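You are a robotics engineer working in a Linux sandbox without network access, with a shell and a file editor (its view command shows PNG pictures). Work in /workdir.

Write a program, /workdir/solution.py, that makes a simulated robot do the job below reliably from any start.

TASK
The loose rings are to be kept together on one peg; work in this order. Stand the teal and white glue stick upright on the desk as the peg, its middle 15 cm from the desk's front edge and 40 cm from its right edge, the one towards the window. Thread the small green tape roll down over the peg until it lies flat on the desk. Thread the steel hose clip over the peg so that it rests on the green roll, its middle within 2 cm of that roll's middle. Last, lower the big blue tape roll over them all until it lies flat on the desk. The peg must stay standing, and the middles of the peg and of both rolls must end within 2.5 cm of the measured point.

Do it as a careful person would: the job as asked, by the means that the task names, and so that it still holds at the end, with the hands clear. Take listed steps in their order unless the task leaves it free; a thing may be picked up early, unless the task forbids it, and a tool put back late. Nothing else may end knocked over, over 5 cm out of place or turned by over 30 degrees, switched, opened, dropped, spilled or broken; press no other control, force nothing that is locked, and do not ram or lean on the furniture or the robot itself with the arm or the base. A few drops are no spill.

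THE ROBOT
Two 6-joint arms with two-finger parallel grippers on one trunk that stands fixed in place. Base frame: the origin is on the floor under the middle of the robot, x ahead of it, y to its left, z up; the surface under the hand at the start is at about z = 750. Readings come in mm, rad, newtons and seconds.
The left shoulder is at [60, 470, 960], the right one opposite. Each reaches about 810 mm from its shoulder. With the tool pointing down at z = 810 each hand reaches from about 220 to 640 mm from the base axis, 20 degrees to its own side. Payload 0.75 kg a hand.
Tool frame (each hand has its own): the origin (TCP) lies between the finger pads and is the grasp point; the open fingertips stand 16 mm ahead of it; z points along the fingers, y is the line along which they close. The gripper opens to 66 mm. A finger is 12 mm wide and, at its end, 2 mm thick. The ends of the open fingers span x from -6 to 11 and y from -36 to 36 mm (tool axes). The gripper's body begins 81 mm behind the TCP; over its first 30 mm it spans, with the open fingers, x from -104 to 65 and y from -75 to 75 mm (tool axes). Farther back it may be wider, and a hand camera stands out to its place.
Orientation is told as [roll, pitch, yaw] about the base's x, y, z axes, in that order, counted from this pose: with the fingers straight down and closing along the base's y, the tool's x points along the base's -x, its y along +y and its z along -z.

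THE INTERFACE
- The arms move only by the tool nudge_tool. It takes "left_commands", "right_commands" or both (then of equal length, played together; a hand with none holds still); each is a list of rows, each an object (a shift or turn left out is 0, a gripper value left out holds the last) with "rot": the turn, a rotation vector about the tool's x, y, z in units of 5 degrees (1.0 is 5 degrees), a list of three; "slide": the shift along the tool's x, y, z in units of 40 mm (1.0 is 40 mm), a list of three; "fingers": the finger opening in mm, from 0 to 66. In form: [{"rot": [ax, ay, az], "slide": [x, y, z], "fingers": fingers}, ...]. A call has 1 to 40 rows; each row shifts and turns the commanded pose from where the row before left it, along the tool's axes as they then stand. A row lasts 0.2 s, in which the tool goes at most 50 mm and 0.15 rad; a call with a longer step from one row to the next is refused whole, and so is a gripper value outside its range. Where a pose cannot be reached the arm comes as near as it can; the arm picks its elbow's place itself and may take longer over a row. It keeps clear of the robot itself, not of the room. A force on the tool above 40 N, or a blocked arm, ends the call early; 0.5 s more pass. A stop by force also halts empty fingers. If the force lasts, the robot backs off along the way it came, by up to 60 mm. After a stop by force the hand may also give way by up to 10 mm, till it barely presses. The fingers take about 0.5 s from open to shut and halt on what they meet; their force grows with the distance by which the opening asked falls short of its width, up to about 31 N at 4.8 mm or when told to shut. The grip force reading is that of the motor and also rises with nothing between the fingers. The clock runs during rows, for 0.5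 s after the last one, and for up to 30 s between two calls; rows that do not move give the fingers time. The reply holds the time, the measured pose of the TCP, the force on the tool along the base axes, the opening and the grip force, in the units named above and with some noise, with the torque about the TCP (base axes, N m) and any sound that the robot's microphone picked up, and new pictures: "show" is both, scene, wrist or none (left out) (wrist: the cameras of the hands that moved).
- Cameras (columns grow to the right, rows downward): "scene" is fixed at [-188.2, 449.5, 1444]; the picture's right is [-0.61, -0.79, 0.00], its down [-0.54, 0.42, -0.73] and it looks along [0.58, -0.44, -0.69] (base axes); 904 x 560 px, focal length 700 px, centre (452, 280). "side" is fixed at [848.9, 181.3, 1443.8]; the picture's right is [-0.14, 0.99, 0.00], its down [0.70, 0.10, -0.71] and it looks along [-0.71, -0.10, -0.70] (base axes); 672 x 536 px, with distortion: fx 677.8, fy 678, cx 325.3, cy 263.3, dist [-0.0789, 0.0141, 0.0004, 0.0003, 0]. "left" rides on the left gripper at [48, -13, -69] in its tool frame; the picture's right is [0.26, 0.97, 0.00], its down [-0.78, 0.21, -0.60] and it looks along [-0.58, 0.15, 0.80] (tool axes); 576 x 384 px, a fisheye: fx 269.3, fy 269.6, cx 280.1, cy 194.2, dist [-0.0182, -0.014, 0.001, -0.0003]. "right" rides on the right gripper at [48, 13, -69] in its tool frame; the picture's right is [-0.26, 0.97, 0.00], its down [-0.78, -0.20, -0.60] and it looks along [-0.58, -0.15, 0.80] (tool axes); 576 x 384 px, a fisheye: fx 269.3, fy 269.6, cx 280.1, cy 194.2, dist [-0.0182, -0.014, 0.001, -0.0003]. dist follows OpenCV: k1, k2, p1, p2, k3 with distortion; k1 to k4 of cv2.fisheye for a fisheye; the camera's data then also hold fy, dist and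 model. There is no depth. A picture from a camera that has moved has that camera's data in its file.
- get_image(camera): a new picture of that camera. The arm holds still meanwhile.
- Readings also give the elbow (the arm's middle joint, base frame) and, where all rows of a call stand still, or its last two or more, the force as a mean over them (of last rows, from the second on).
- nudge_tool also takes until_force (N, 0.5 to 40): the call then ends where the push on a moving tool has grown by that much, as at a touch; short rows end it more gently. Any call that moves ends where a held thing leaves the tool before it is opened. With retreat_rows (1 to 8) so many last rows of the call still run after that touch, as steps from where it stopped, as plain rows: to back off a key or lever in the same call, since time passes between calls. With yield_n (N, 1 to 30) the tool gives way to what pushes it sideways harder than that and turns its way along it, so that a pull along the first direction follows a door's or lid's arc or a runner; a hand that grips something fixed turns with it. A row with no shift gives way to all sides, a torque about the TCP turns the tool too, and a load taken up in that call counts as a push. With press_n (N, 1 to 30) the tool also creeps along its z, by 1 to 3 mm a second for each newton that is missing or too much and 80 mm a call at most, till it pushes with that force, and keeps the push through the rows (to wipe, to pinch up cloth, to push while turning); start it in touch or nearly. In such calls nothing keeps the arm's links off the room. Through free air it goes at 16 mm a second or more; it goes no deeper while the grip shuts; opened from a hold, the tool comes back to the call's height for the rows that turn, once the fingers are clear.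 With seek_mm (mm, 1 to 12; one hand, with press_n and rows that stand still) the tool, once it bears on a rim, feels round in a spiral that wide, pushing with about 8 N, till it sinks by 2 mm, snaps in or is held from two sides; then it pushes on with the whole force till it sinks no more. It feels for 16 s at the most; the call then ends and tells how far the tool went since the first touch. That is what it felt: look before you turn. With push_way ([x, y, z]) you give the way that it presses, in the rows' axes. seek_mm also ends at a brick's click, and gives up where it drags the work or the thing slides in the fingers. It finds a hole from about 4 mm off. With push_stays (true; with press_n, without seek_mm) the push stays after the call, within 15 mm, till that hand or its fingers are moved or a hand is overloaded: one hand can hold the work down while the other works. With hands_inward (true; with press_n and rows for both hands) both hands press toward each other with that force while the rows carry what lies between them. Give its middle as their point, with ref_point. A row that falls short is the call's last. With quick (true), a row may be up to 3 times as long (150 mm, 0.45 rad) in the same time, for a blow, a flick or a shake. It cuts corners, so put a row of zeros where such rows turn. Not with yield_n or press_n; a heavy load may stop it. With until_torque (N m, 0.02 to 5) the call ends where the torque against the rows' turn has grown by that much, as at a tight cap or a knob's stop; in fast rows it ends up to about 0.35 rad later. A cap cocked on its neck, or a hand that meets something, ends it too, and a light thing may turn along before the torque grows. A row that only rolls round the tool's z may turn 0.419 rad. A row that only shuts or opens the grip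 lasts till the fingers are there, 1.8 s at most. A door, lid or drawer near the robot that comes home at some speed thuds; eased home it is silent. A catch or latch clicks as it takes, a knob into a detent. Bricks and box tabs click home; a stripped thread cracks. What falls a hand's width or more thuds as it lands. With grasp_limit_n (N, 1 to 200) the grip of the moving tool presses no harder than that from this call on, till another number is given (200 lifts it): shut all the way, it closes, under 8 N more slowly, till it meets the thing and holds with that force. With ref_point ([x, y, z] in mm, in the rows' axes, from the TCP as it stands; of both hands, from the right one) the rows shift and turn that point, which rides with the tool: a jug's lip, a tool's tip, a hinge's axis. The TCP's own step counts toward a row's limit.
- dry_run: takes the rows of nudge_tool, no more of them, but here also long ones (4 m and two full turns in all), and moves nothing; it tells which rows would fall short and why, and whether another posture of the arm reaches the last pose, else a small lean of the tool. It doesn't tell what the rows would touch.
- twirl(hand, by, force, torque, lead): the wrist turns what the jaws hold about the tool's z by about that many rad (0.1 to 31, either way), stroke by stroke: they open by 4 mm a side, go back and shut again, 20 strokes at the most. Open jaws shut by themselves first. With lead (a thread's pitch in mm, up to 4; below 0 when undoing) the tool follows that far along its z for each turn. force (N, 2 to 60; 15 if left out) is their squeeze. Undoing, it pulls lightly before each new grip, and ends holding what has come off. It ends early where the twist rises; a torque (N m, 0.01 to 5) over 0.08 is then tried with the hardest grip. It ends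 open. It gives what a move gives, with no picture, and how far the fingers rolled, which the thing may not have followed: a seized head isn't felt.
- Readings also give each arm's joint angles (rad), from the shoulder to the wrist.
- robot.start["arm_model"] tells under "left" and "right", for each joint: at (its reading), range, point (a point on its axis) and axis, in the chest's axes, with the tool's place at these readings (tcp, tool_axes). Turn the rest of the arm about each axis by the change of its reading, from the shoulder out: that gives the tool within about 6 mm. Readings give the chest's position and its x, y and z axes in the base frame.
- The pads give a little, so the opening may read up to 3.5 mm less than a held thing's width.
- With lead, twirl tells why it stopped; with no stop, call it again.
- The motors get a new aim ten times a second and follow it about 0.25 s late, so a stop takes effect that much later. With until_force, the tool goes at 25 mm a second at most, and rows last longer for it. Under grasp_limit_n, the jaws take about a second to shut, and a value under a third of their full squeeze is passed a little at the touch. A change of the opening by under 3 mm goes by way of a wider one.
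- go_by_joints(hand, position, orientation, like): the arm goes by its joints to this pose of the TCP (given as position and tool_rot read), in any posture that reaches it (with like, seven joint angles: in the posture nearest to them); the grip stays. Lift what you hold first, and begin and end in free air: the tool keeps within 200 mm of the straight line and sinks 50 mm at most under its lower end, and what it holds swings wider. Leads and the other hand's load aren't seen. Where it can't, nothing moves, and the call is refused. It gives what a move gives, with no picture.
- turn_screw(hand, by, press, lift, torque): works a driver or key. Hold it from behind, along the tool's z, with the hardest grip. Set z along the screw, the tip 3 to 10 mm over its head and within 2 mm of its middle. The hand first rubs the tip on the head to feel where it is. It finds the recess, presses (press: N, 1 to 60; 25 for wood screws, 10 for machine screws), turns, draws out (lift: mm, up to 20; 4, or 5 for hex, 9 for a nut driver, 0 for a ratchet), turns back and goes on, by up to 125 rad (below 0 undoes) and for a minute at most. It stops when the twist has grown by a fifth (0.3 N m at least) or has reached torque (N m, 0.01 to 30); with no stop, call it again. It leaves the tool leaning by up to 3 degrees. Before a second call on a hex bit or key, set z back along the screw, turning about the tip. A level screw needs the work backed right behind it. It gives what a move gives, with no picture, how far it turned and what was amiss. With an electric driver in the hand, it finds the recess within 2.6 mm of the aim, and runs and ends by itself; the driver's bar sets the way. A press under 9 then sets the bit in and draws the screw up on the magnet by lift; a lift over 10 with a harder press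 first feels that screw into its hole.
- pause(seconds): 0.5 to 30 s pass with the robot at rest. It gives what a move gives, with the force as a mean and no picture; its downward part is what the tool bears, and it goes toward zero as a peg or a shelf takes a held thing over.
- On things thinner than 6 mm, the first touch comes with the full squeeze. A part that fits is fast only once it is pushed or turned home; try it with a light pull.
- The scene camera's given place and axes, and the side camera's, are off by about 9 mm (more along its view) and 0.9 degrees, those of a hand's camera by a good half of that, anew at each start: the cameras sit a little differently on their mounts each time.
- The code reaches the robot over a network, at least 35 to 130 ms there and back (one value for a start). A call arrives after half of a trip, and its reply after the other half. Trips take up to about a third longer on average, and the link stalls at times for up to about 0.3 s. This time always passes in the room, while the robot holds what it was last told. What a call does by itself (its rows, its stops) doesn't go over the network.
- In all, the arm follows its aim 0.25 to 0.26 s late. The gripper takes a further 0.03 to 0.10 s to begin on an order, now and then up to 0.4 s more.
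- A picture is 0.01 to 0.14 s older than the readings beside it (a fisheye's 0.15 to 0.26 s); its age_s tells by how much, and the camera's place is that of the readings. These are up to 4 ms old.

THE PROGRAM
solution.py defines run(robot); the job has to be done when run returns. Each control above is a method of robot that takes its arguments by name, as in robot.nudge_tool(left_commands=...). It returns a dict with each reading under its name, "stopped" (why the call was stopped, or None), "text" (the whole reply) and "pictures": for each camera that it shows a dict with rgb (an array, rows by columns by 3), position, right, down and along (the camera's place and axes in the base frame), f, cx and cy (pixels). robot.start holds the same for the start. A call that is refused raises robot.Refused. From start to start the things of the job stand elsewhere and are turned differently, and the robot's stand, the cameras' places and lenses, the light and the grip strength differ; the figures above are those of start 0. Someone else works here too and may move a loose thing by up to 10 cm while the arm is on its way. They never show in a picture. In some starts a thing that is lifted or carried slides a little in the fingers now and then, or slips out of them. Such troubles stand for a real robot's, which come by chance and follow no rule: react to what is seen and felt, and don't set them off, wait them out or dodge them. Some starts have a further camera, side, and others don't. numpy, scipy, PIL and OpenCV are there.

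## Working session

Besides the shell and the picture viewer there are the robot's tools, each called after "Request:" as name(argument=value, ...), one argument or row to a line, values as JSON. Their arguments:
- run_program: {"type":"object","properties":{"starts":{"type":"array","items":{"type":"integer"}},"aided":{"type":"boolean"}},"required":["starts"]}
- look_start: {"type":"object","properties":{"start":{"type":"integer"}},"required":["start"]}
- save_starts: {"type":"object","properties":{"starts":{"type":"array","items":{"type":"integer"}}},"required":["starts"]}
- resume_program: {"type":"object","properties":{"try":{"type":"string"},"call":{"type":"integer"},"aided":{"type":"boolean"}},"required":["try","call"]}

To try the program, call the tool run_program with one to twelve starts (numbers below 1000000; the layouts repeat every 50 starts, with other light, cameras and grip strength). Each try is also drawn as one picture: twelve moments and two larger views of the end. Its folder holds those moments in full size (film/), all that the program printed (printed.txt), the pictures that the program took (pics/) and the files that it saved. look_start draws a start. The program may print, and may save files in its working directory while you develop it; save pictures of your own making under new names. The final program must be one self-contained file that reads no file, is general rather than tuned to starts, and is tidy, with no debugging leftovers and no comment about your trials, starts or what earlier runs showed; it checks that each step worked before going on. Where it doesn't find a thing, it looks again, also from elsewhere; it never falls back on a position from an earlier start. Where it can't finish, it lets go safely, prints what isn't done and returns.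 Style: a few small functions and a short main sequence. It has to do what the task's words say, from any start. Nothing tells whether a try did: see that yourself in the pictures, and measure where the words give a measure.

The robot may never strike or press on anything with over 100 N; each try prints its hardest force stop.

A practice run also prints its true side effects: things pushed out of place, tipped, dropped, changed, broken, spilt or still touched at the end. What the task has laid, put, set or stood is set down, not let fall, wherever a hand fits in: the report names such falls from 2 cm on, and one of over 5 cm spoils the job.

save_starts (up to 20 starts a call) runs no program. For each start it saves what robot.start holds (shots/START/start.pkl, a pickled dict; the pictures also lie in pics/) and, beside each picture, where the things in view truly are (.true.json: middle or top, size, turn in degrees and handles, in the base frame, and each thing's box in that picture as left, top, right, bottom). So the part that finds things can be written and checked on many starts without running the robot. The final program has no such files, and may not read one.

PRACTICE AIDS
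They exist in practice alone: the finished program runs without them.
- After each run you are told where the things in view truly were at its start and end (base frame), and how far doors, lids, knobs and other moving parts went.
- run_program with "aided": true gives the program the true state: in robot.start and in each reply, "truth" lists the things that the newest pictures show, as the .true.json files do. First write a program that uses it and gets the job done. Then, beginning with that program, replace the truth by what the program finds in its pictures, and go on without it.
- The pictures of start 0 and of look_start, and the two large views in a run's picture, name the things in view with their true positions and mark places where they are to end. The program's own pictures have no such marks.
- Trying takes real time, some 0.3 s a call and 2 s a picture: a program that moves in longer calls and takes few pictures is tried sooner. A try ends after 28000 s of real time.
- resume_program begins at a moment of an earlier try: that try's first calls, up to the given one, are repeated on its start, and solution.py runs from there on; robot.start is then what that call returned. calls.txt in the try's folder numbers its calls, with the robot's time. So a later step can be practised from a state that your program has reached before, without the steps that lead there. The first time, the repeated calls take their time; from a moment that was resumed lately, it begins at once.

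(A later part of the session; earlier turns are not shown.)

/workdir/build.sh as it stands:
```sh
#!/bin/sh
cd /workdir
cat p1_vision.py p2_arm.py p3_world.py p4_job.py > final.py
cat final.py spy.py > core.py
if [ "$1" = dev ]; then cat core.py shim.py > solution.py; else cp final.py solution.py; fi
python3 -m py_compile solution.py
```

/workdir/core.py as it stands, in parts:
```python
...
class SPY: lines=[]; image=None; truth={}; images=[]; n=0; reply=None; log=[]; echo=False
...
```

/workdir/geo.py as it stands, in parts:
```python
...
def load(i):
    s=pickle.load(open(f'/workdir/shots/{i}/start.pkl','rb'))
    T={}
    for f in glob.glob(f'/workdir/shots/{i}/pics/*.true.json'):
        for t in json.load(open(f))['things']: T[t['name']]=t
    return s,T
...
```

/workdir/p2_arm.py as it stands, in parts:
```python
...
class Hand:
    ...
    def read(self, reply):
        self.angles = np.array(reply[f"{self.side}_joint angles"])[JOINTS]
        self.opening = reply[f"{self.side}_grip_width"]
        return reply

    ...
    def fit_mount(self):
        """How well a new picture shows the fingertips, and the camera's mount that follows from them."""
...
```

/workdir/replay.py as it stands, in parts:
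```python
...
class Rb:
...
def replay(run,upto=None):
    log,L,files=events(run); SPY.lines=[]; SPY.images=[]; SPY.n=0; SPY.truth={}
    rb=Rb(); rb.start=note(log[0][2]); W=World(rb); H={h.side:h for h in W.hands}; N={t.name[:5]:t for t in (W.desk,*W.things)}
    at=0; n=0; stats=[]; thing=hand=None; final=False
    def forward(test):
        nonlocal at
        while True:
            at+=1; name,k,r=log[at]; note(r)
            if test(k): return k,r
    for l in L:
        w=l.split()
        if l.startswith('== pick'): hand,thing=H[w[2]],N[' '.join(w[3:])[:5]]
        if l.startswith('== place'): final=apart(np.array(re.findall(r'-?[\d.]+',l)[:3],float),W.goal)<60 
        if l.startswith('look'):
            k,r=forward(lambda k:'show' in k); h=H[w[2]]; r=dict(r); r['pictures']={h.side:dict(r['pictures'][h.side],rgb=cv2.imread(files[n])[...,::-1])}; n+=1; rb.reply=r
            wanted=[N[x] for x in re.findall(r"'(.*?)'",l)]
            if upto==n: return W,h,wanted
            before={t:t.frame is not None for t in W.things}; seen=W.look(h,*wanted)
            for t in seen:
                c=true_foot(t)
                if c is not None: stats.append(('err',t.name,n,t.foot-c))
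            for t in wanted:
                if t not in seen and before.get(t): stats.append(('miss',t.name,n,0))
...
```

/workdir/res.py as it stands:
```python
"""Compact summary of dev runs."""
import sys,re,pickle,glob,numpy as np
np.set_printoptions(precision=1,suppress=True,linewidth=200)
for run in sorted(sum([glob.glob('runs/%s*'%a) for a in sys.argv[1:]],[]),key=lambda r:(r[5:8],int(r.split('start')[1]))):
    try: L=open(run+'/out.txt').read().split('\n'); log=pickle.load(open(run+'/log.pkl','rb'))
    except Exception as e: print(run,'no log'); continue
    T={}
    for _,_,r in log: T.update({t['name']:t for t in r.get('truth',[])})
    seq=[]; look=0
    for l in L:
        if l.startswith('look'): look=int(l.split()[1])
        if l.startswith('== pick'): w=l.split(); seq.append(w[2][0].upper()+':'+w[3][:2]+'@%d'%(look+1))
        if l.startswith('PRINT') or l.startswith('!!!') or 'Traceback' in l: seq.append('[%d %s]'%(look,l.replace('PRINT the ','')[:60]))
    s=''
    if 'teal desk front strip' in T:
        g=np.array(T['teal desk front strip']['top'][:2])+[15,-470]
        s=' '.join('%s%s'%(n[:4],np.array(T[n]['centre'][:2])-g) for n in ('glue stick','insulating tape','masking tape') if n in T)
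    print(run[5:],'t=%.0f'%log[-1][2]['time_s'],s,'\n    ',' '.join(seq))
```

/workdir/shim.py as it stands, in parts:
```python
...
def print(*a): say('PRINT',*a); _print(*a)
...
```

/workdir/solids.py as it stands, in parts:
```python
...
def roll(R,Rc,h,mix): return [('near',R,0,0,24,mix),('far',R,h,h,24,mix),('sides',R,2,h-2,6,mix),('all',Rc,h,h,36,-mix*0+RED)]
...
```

```bash
cd /workdir; python3 res.py 045 | sed 's/PRINT Trying again: the//g; s/PRINT The peg stands with all three rings on it./OK/'; grep -h fit_mount runs/045*/out.txt | awk '{print $3}' | sort | uniq -c
```

```text
045_start200 t=422 glue[4. 3.] insu[4. 4.] mask[5. 6.] 
     L:gl@6 R:gl@21 R:gr@36 R:ho@53 L:bl@69 R:bl@86 [102 OK]
045_start201 t=276 glue[1. 3.] insu[0. 3.] mask[7. 3.] 
     R:gl@6 R:gr@21 R:ho@38 R:bl@54 [70 OK]
045_start202 t=405 glue[1. 2.] insu[-1.  3.] mask[2. 1.] 
     L:gl@6 R:gl@21 R:gr@36 R:ho@53 L:bl@69 R:bl@86 [102 OK]
045_start203 t=427 glue[1. 4.] insu[3. 5.] mask[-2.  5.] 
     R:gl@6 L:gr@21 R:gr@38 R:ho@55 L:bl@71 R:bl@88 [104 OK]
045_start204 t=482 glue[4. 4.] insu[3. 5.] mask[5. 5.] 
     R:gl@6 R:gr@21 R:ho@38 [41  hose clip lies otherwise than planne] [42  hose clip lies otherwise than planne] R:ho@50 L:bl@66 R:bl@83 [99 OK]
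045_start205 t=446 glue[4. 2.] insu[8. 3.] mask[6. 3.] 
     L:gl@6 R:gl@21 R:gr@36 R:ho@53 L:bl@69 R:bl@86 [89  blue tape roll lies otherwise than p] R:bl@90 [106 OK]
045_start206 t=366 glue[3. 4.] insu[2. 7.] mask[6. 7.] 
     R:gl@6 R:gr@21 R:ho@38 L:bl@54 R:bl@71 [87 OK]
045_start207 t=517 glue[2. 6.] insu[5. 4.] mask[2. 7.] 
     R:gl@6 L:gr@21 R:gr@38 R:ho@55 [55  hose clip lies otherwise than planne] R:ho@56 [59  hose clip is not where it was.] R:ho@68 [68  hose clip lies otherwise than planne] R:ho@69 L:bl@85 R:bl@102 [118 OK]
045_start208 t=377 glue[2. 2.] insu[2. 3.] mask[5. 2.] 
     R:gl@6 R:gr@21 R:ho@38 L:bl@54 [60 !!! stopped stopped in row 11 (left hand): the held thing le] [60  blue tape roll slipped out of the fi] L:bl@62 R:bl@79 [95 OK]
045_start209 t=360 glue[3. 4.] insu[3. 5.] mask[6. 4.] 
     R:gl@6 R:gr@21 [24  green tape roll lies otherwise than ] R:gr@25 R:ho@42 L:bl@58 R:bl@75 [91 OK]
045_start210 t=427 glue[3. 3.] insu[2. 4.] mask[5. 3.] 
     R:gl@9 R:gr@24 R:ho@41 [44  hose clip is not where it was.] R:ho@47 [47  hose clip lies otherwise than planne] R:ho@48 [48  hose clip lies otherwise than planne] R:ho@49 L:bl@65 R:bl@82 [98 OK]
045_start211 t=383 glue[2. 1.] insu[4. 6.] mask[2. 3.] 
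     R:gl@6 R:gr@21 R:ho@38 L:bl@54 [57  blue tape roll is not where it was.] L:bl@59 R:bl@76 [92 OK]
      1 0.90
      1 0.94
      6 0.97
      2 0.98
      5 0.99
     11 1.00
```

```bash
cd /workdir; cat t_house2.py; echo ----; cat ov.py; ls runs | cut -c1-3 | uniq -c | tr '\n' ' '; du -sh runs; df -h /workdir | tail -1
```

```text
import pickle,numpy as np,cv2
D=pickle.load(open('tmp/house.pkl','rb'))
RAD=np.arange(10,48,1.); A=np.arange(0,360,5)
def sm(v,k=4): return sum(np.roll(v,j) for j in range(-k,k+1))/(2*k+1)
def R(d,z,r,ch=None):
    c=d['rgb'][z,int(r-10)].astype(float); return c,d['ok'][z,int(r-10)]
def old(d):
    c,ok=R(d,2,25); red=c[:,0]*ok; s=sm(red); return s-np.median(red)
def diff(ro,z=2,mix=[1,0,0],ri=25):
    def f(d):
        c,ok=R(d,z,ri); o,ok2=R(d,z,ro); v=((c-o)@mix)*ok; return sm(v)
    return f
def both(ro,rin,mix=[1,0,0],z=2):
    def f(d):
        c,ok=R(d,z,25); o,ok2=R(d,z,ro); i,_=R(d,z,rin); v=np.minimum((c-o)@mix,(c-i)@mix)*ok; return sm(v)
    return f
def grey(ro):
    def f(d):
        c,ok=R(d,2,25); o,ok2=R(d,2,ro); g=lambda c:c.min(1)/(c.max(1)+10); return sm((g(c)-g(o))*ok)*200
    return f
def grey0(d):
    c,ok=R(d,2,25); v=c.min(1)/(c.max(1)+10)*ok*200; return sm(v)-np.median(v)
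def ev(name,f,thr):
    E=[];S=[]
    for d in D:
        s=f(d); e=(A[s.argmax()]-(d['yaw']-90)+180)%360-180; E.append(e); S.append(s.max())
    E=np.array(E);S=np.array(S); m=np.median(E); bad=abs(E-m)>20
    print('%-14s med %.0f sd %.1f bad %d | over thr: n %d bad %d | bad scores max %s | good 5%% %.0f 50%% %.0f'%(name,m,E[~bad].std(),bad.sum(),(S>thr).sum(),(bad&(S>thr)).sum(),np.sort(S[bad])[::-1][:5].round(),*np.percentile(S[~bad],[5,50])))
    return bad,S
ev('old',old,40)
for ro in (34,37,40): ev('diff%d'%ro,diff(ro),40)
for ro in (34,37,40): ev('RB%d'%ro,diff(ro,mix=[1,0,-.6]),40)
for ro in (34,37,40): ev('grey%d'%ro,grey(ro),40)
ev('grey0',grey0,40)
ev('both',both(37,14),40)
f=grey(37)
for decay in (.5,.7,.85):
    bad=0; last=None; out=[]
    for d in D:
        key=(d['run'],round(d['yaw']/3))
        if last is None or key[0]!=last[0] or abs(key[1]-last[1])>1: evd=0
        last=key; evd=decay*evd+f(d); e=(A[evd.argmax()]-(d['yaw']-90)+180)%360-180-3
        if abs(e)>20: out.append((d['run'][4:],d['n'],int(np.linalg.norm(d['eye'])),int(f(d).max())))
    print(decay,len(out),out)
----
# python3 ov.py RUNDIR first last [scale cols] -> tmp/a.png
import sys,pickle,cv2
from lib import grid
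I=pickle.load(open(sys.argv[1]+'/overlays.pkl','rb')); ks=[k for a in sys.argv[2].split(',') for k in range(int(a.split('-')[0]),int(a.split('-')[-1])+1)]
sc=float(sys.argv[3]) if len(sys.argv)>3 else .5; cols=int(sys.argv[4]) if len(sys.argv)>4 else 3
grid([cv2.resize(cv2.imdecode(I[k-1],1),None,fx=sc,fy=sc,interpolation=cv2.INTER_AREA) for k in ks if k<=len(I)],cols,'tmp/a.png')
      1 003       4 004       1 005       1 006       2 007       1 008       6 009       1 010       1 011       4 012       1 013      10 014       1 015      10 016       1 017       6 018       1 019       1 020      10 021       1 022       1 025      10 026       4 027       1 028       1 029       1 030       1 031       8 032       2 033       3 034       1 035      10 036       2 037       1 038       4 039      10 040      10 041       2 044      12 045 6.0G	runs
/dev/vda        252G  8.8G   73G  11% /
```

```bash
cd /workdir && cat t_house.py; grep -n "def find_housing" -A16 p1_vision.py
```

```text
"""collect polar samples round the clip for each look that sees it on the desk"""
import replay as R, core, glob, pickle, sys, numpy as np
from core import *
from multiprocessing import Pool
DATA=[]
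orig=Clip.find_housing
RAD=np.arange(10,48,1.); ANG=np.radians(np.arange(0,360,5)); ZS=[0,5,10]
def spy(s,view,others):
    t=SPY.truth.get('hose clip')
    if t is not None:
        P=np.array([[[s.foot+[r*np.cos(a),r*np.sin(a),z] for a in ANG] for r in RAD] for z in ZS])
        px=view.project(P); ok=view.shows(px)
        for o in others: ok&=~o.hides(P.reshape(-1,3),view.eye).reshape(ok.shape)
        DATA.append(dict(n=SPY.n,rgb=view.sample(px).astype(np.uint8),ok=ok,yaw=t['yaw'],eye=view.eye-s.foot,err=s.foot-true_foot(s)))
    orig(s,view,others)
Clip.find_housing=spy
def job(run):
    DATA.clear()
    try: R.replay(run)
    except Exception as e: print(run,repr(e))
    return [dict(d,run=run[5:]) for d in DATA]
if __name__=='__main__':
    runs=sorted(sum([glob.glob('runs/%s*'%a) for a in sys.argv[1:]],[]))
    with Pool(2) as p: D=sum(p.map(job,runs,1),[])
    pickle.dump(D,open('tmp/house.pkl','wb')); print(len(D))
224:    def find_housing(self, view, others):
225-        """Turn the frame to where the picture is greyer just outside the band than farther out."""
226-        angles = np.radians(np.arange(0, 360, 5))
227-        rays = np.c_[np.cos(angles), np.sin(angles), 0 * angles]
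228-        points = self.foot + 10 * UP + np.array([25 * rays, 37 * rays])
229-        pixels = view.project(points)
230-        colours = view.sample(pixels)
231-        inner, outer = colours.min(-1) / (colours.max(-1) + 10)
232-        steel = (inner - outer) * view.shows(pixels[0])
233-        for other in others:
234-            steel[other.hides(points[0], view.eye)] = 0
235-        smooth = sum(np.roll(steel, k) for k in range(-4, 5)) / 9
236-        if smooth.max() > .2 and rays[smooth.argmax()] @ self.frame[:3, 0] < .96:
237-            self.frame = pose(self.foot, turn(UP * angles[smooth.argmax()]))
238-
239-
240-class Roll(Thing):
```

```bash
cd /workdir && python3 - <<'E'
s=open('replay.py').read()
s=s.replace('''    at=0; n=0; stats=[]''','''    shots=[(r,f) for (_,k,r),f in zip([x for x in log if 'show' in x[1]],files)]
    for side,h in H.items():
        fits=[]
        for r,f in [x for x in shots if side in x[0]['pictures']][:4]:
            r=dict(r); r['pictures']={side:dict(r['pictures'][side],rgb=cv2.imread(f)[...,::-1])}; rb.reply=r; fits.append(h.fit_mount())
            if fits[-1][0]>.95: break
        if fits: h.mount=max(fits,key=lambda x:x[0])[1]
        h.read(rb.start)
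    SPY.lines=[]; skip=0
    at=0; n=0; stats=[]''')
s=s.replace('''        if l.startswith('look'):''','''        if w[:1]==['fit_mount']: forward(lambda k:'show' in k); skip+=1
        if l.startswith('look'):''')
s=s.replace("cv2.imread(files[n])","cv2.imread(files[n+skip])")
open('replay.py','w').write(s)
E
cp tmp/house.pkl tmp/house_old.pkl; timeout 575 python3 t_house.py 044 045 026 && python3 t_house2.py
```

```text
353
old            med 3 sd 3.5 bad 31 | over thr: n 345 bad 25 | bad scores max [172. 155. 152. 145. 130.] | good 5% 76 50% 120
diff34         med 3 sd 3.1 bad 30 | over thr: n 322 bad 13 | bad scores max [176.  78.  73.  62.  57.] | good 5% 44 50% 117
diff37         med 3 sd 3.3 bad 30 | over thr: n 324 bad 15 | bad scores max [185.  90.  77.  72.  63.] | good 5% 45 50% 116
diff40         med 3 sd 3.2 bad 32 | over thr: n 327 bad 19 | bad scores max [190. 102. 102. 101.  73.] | good 5% 48 50% 115
RB34           med 4 sd 2.8 bad 30 | over thr: n 318 bad 4 | bad scores max [87. 54. 43. 42. 39.] | good 5% 48 50% 105
RB37           med 4 sd 2.8 bad 32 | over thr: n 324 bad 8 | bad scores max [90. 64. 53. 49. 45.] | good 5% 56 50% 109
RB40           med 4 sd 2.9 bad 32 | over thr: n 327 bad 11 | bad scores max [90. 73. 71. 54. 49.] | good 5% 59 50% 111
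grey34         med 4 sd 3.8 bad 28 | over thr: n 321 bad 12 | bad scores max [63. 58. 57. 54. 53.] | good 5% 41 50% 125
grey37         med 4 sd 3.8 bad 31 | over thr: n 326 bad 14 | bad scores max [69. 58. 54. 51. 50.] | good 5% 52 50% 126
grey40         med 4 sd 3.9 bad 29 | over thr: n 328 bad 16 | bad scores max [69. 58. 57. 57. 55.] | good 5% 48 50% 126
grey0          med 4 sd 3.0 bad 25 | over thr: n 339 bad 15 | bad scores max [82. 76. 67. 65. 63.] | good 5% 65 50% 122
both           med 3 sd 3.4 bad 31 | over thr: n 316 bad 7 | bad scores max [167. 103.  82.  77.  47.] | good 5% 47 50% 114
0.5 13 [('start50', 16, 280, 68), ('start103', 34, 328, 49), ('start103', 35, 323, 45), ('start103', 36, 324, 32), ('start129', 73, 134, 49), ('start202', 40, 212, 40), ('start203', 34, 334, 58), ('start203', 35, 330, 49), ('start203', 36, 330, 46), ('start207', 19, 213, 14), ('start207', 36, 336, 46), ('start208', 31, 272, 19), ('start208', 32, 261, 41)]
0.7 4 [('start50', 16, 280, 68), ('start103', 36, 324, 32), ('start203', 36, 330, 46), ('start208', 32, 261, 41)]
0.85 0 []
```

```bash
cd /workdir && cat > t_house3.py <<'E'
import pickle,numpy as np
D=pickle.load(open('tmp/house.pkl','rb'))+pickle.load(open('tmp/house_old.pkl','rb')); A=np.arange(0,360,5)
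def sm(v,k=4): return sum(np.roll(v,j) for j in range(-k,k+1))/(2*k+1)
def R(d,r): return d['rgb'][2,int(r-10)].astype(float),d['ok'][2,int(r-10)]
g=lambda c:c.min(1)/(c.max(1)+10)
def grey(w,ro=37):
    def f(d):
        c,ok=R(d,25); o,_=R(d,ro); return sm((g(c)-w*g(o))*ok)
    return f
def rb(w,ro=35):
    def f(d):
        c,ok=R(d,25); o,_=R(d,ro); return sm(((c-w*o)@[1,0,-.6])*ok)/200
    return f
print(len(D))
for name,f in [('grey1',grey(1)),('grey.7',grey(.7)),('grey.5',grey(.5)),('rb1',rb(1)),('rb.7',rb(.7))]:
    for thr in (.15,.2,.25,.3):
        false=0; right=0; near=0;nr=0; fl=[]
        for d in D:
            s=f(d); e=(A-(d['yaw']-87)+180)%360-180; t=abs(e).argmin(); b=s.argmax(); isnear=np.linalg.norm(d['eye'])<220
            if abs(e[b])>20 and s[b]-s[t]>thr: false+=1; fl.append(int(np.linalg.norm(d['eye'])))
            r=(abs(e[b])<=20)*np.mean(s[b]-s[abs(e)>35]>thr); right+=r; near+=r*isnear; nr+=isnear
        print(name,thr,'false',false,fl[:12],'right %.3f near %.3f'%(right/len(D),near/nr))
print('present',sum(abs((A[s.argmax()]-(d['yaw']-87)+180)%360-180)>20 and s.max()>.2 for d in D for s in [grey(1)(d)]))
E
python3 t_house3.py
```

```text
644
grey1 0.15 false 18 [280, 335, 331, 328, 323, 324, 220, 212, 337, 334, 330, 330] right 0.922 near 0.964
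grey1 0.2 false 12 [280, 331, 328, 323, 212, 337, 334, 330, 330, 335, 226, 222] right 0.908 near 0.955
grey1 0.25 false 4 [280, 212, 337, 334] right 0.894 near 0.946
grey1 0.3 false 1 [280] right 0.877 near 0.939
grey.7 0.15 false 14 [280, 335, 331, 328, 323, 324, 212, 337, 334, 330, 330, 224] right 0.930 near 0.974
grey.7 0.2 false 11 [280, 335, 331, 328, 323, 324, 337, 334, 330, 330, 218] right 0.920 near 0.970
grey.7 0.25 false 10 [280, 335, 331, 328, 323, 337, 334, 330, 330, 218] right 0.907 near 0.963
grey.7 0.3 false 6 [280, 328, 337, 334, 330, 330] right 0.888 near 0.949
grey.5 0.15 false 22 [208, 200, 280, 335, 331, 328, 323, 324, 337, 334, 330, 330] right 0.933 near 0.970
grey.5 0.2 false 17 [200, 280, 335, 331, 328, 323, 324, 337, 334, 330, 330, 224] right 0.921 near 0.968
grey.5 0.25 false 13 [200, 335, 331, 328, 323, 324, 337, 334, 330, 330, 224, 218] right 0.909 near 0.963
grey.5 0.3 false 10 [335, 331, 328, 323, 324, 337, 334, 330, 330, 218] right 0.893 near 0.953
rb1 0.15 false 13 [280, 328, 220, 212, 337, 334, 330, 330, 335, 261, 236, 226] right 0.913 near 0.950
rb1 0.2 false 7 [280, 220, 212, 334, 236, 226, 222] right 0.897 near 0.944
rb1 0.25 false 6 [280, 220, 212, 236, 226, 222] right 0.875 near 0.932
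rb1 0.3 false 4 [280, 212, 226, 222] right 0.835 near 0.899
rb.7 0.15 false 6 [280, 220, 212, 334, 226, 222] right 0.933 near 0.969
rb.7 0.2 false 4 [280, 220, 212, 222] right 0.916 near 0.962
rb.7 0.25 false 2 [280, 212] right 0.893 near 0.953
rb.7 0.3 false 2 [280, 212] right 0.862 near 0.927
present 14
```

```bash
cd /workdir && ./build.sh && cmp solution.py old/final_044.py && python3 -m pyflakes solution.py 2>/dev/null; awk 'length>120' solution.py | wc -l; wc -l solution.py
cat > fin.py <<'E'
"""Printed lines of final runs."""
import sys,glob
for run in sorted(glob.glob('runs/%s*'%sys.argv[1])): print(run[5:],'|',open(run+'/printed.txt').read().replace('\n',' ').replace('Trying again: ',''))
E
```

```text
0
1090 solution.py
```

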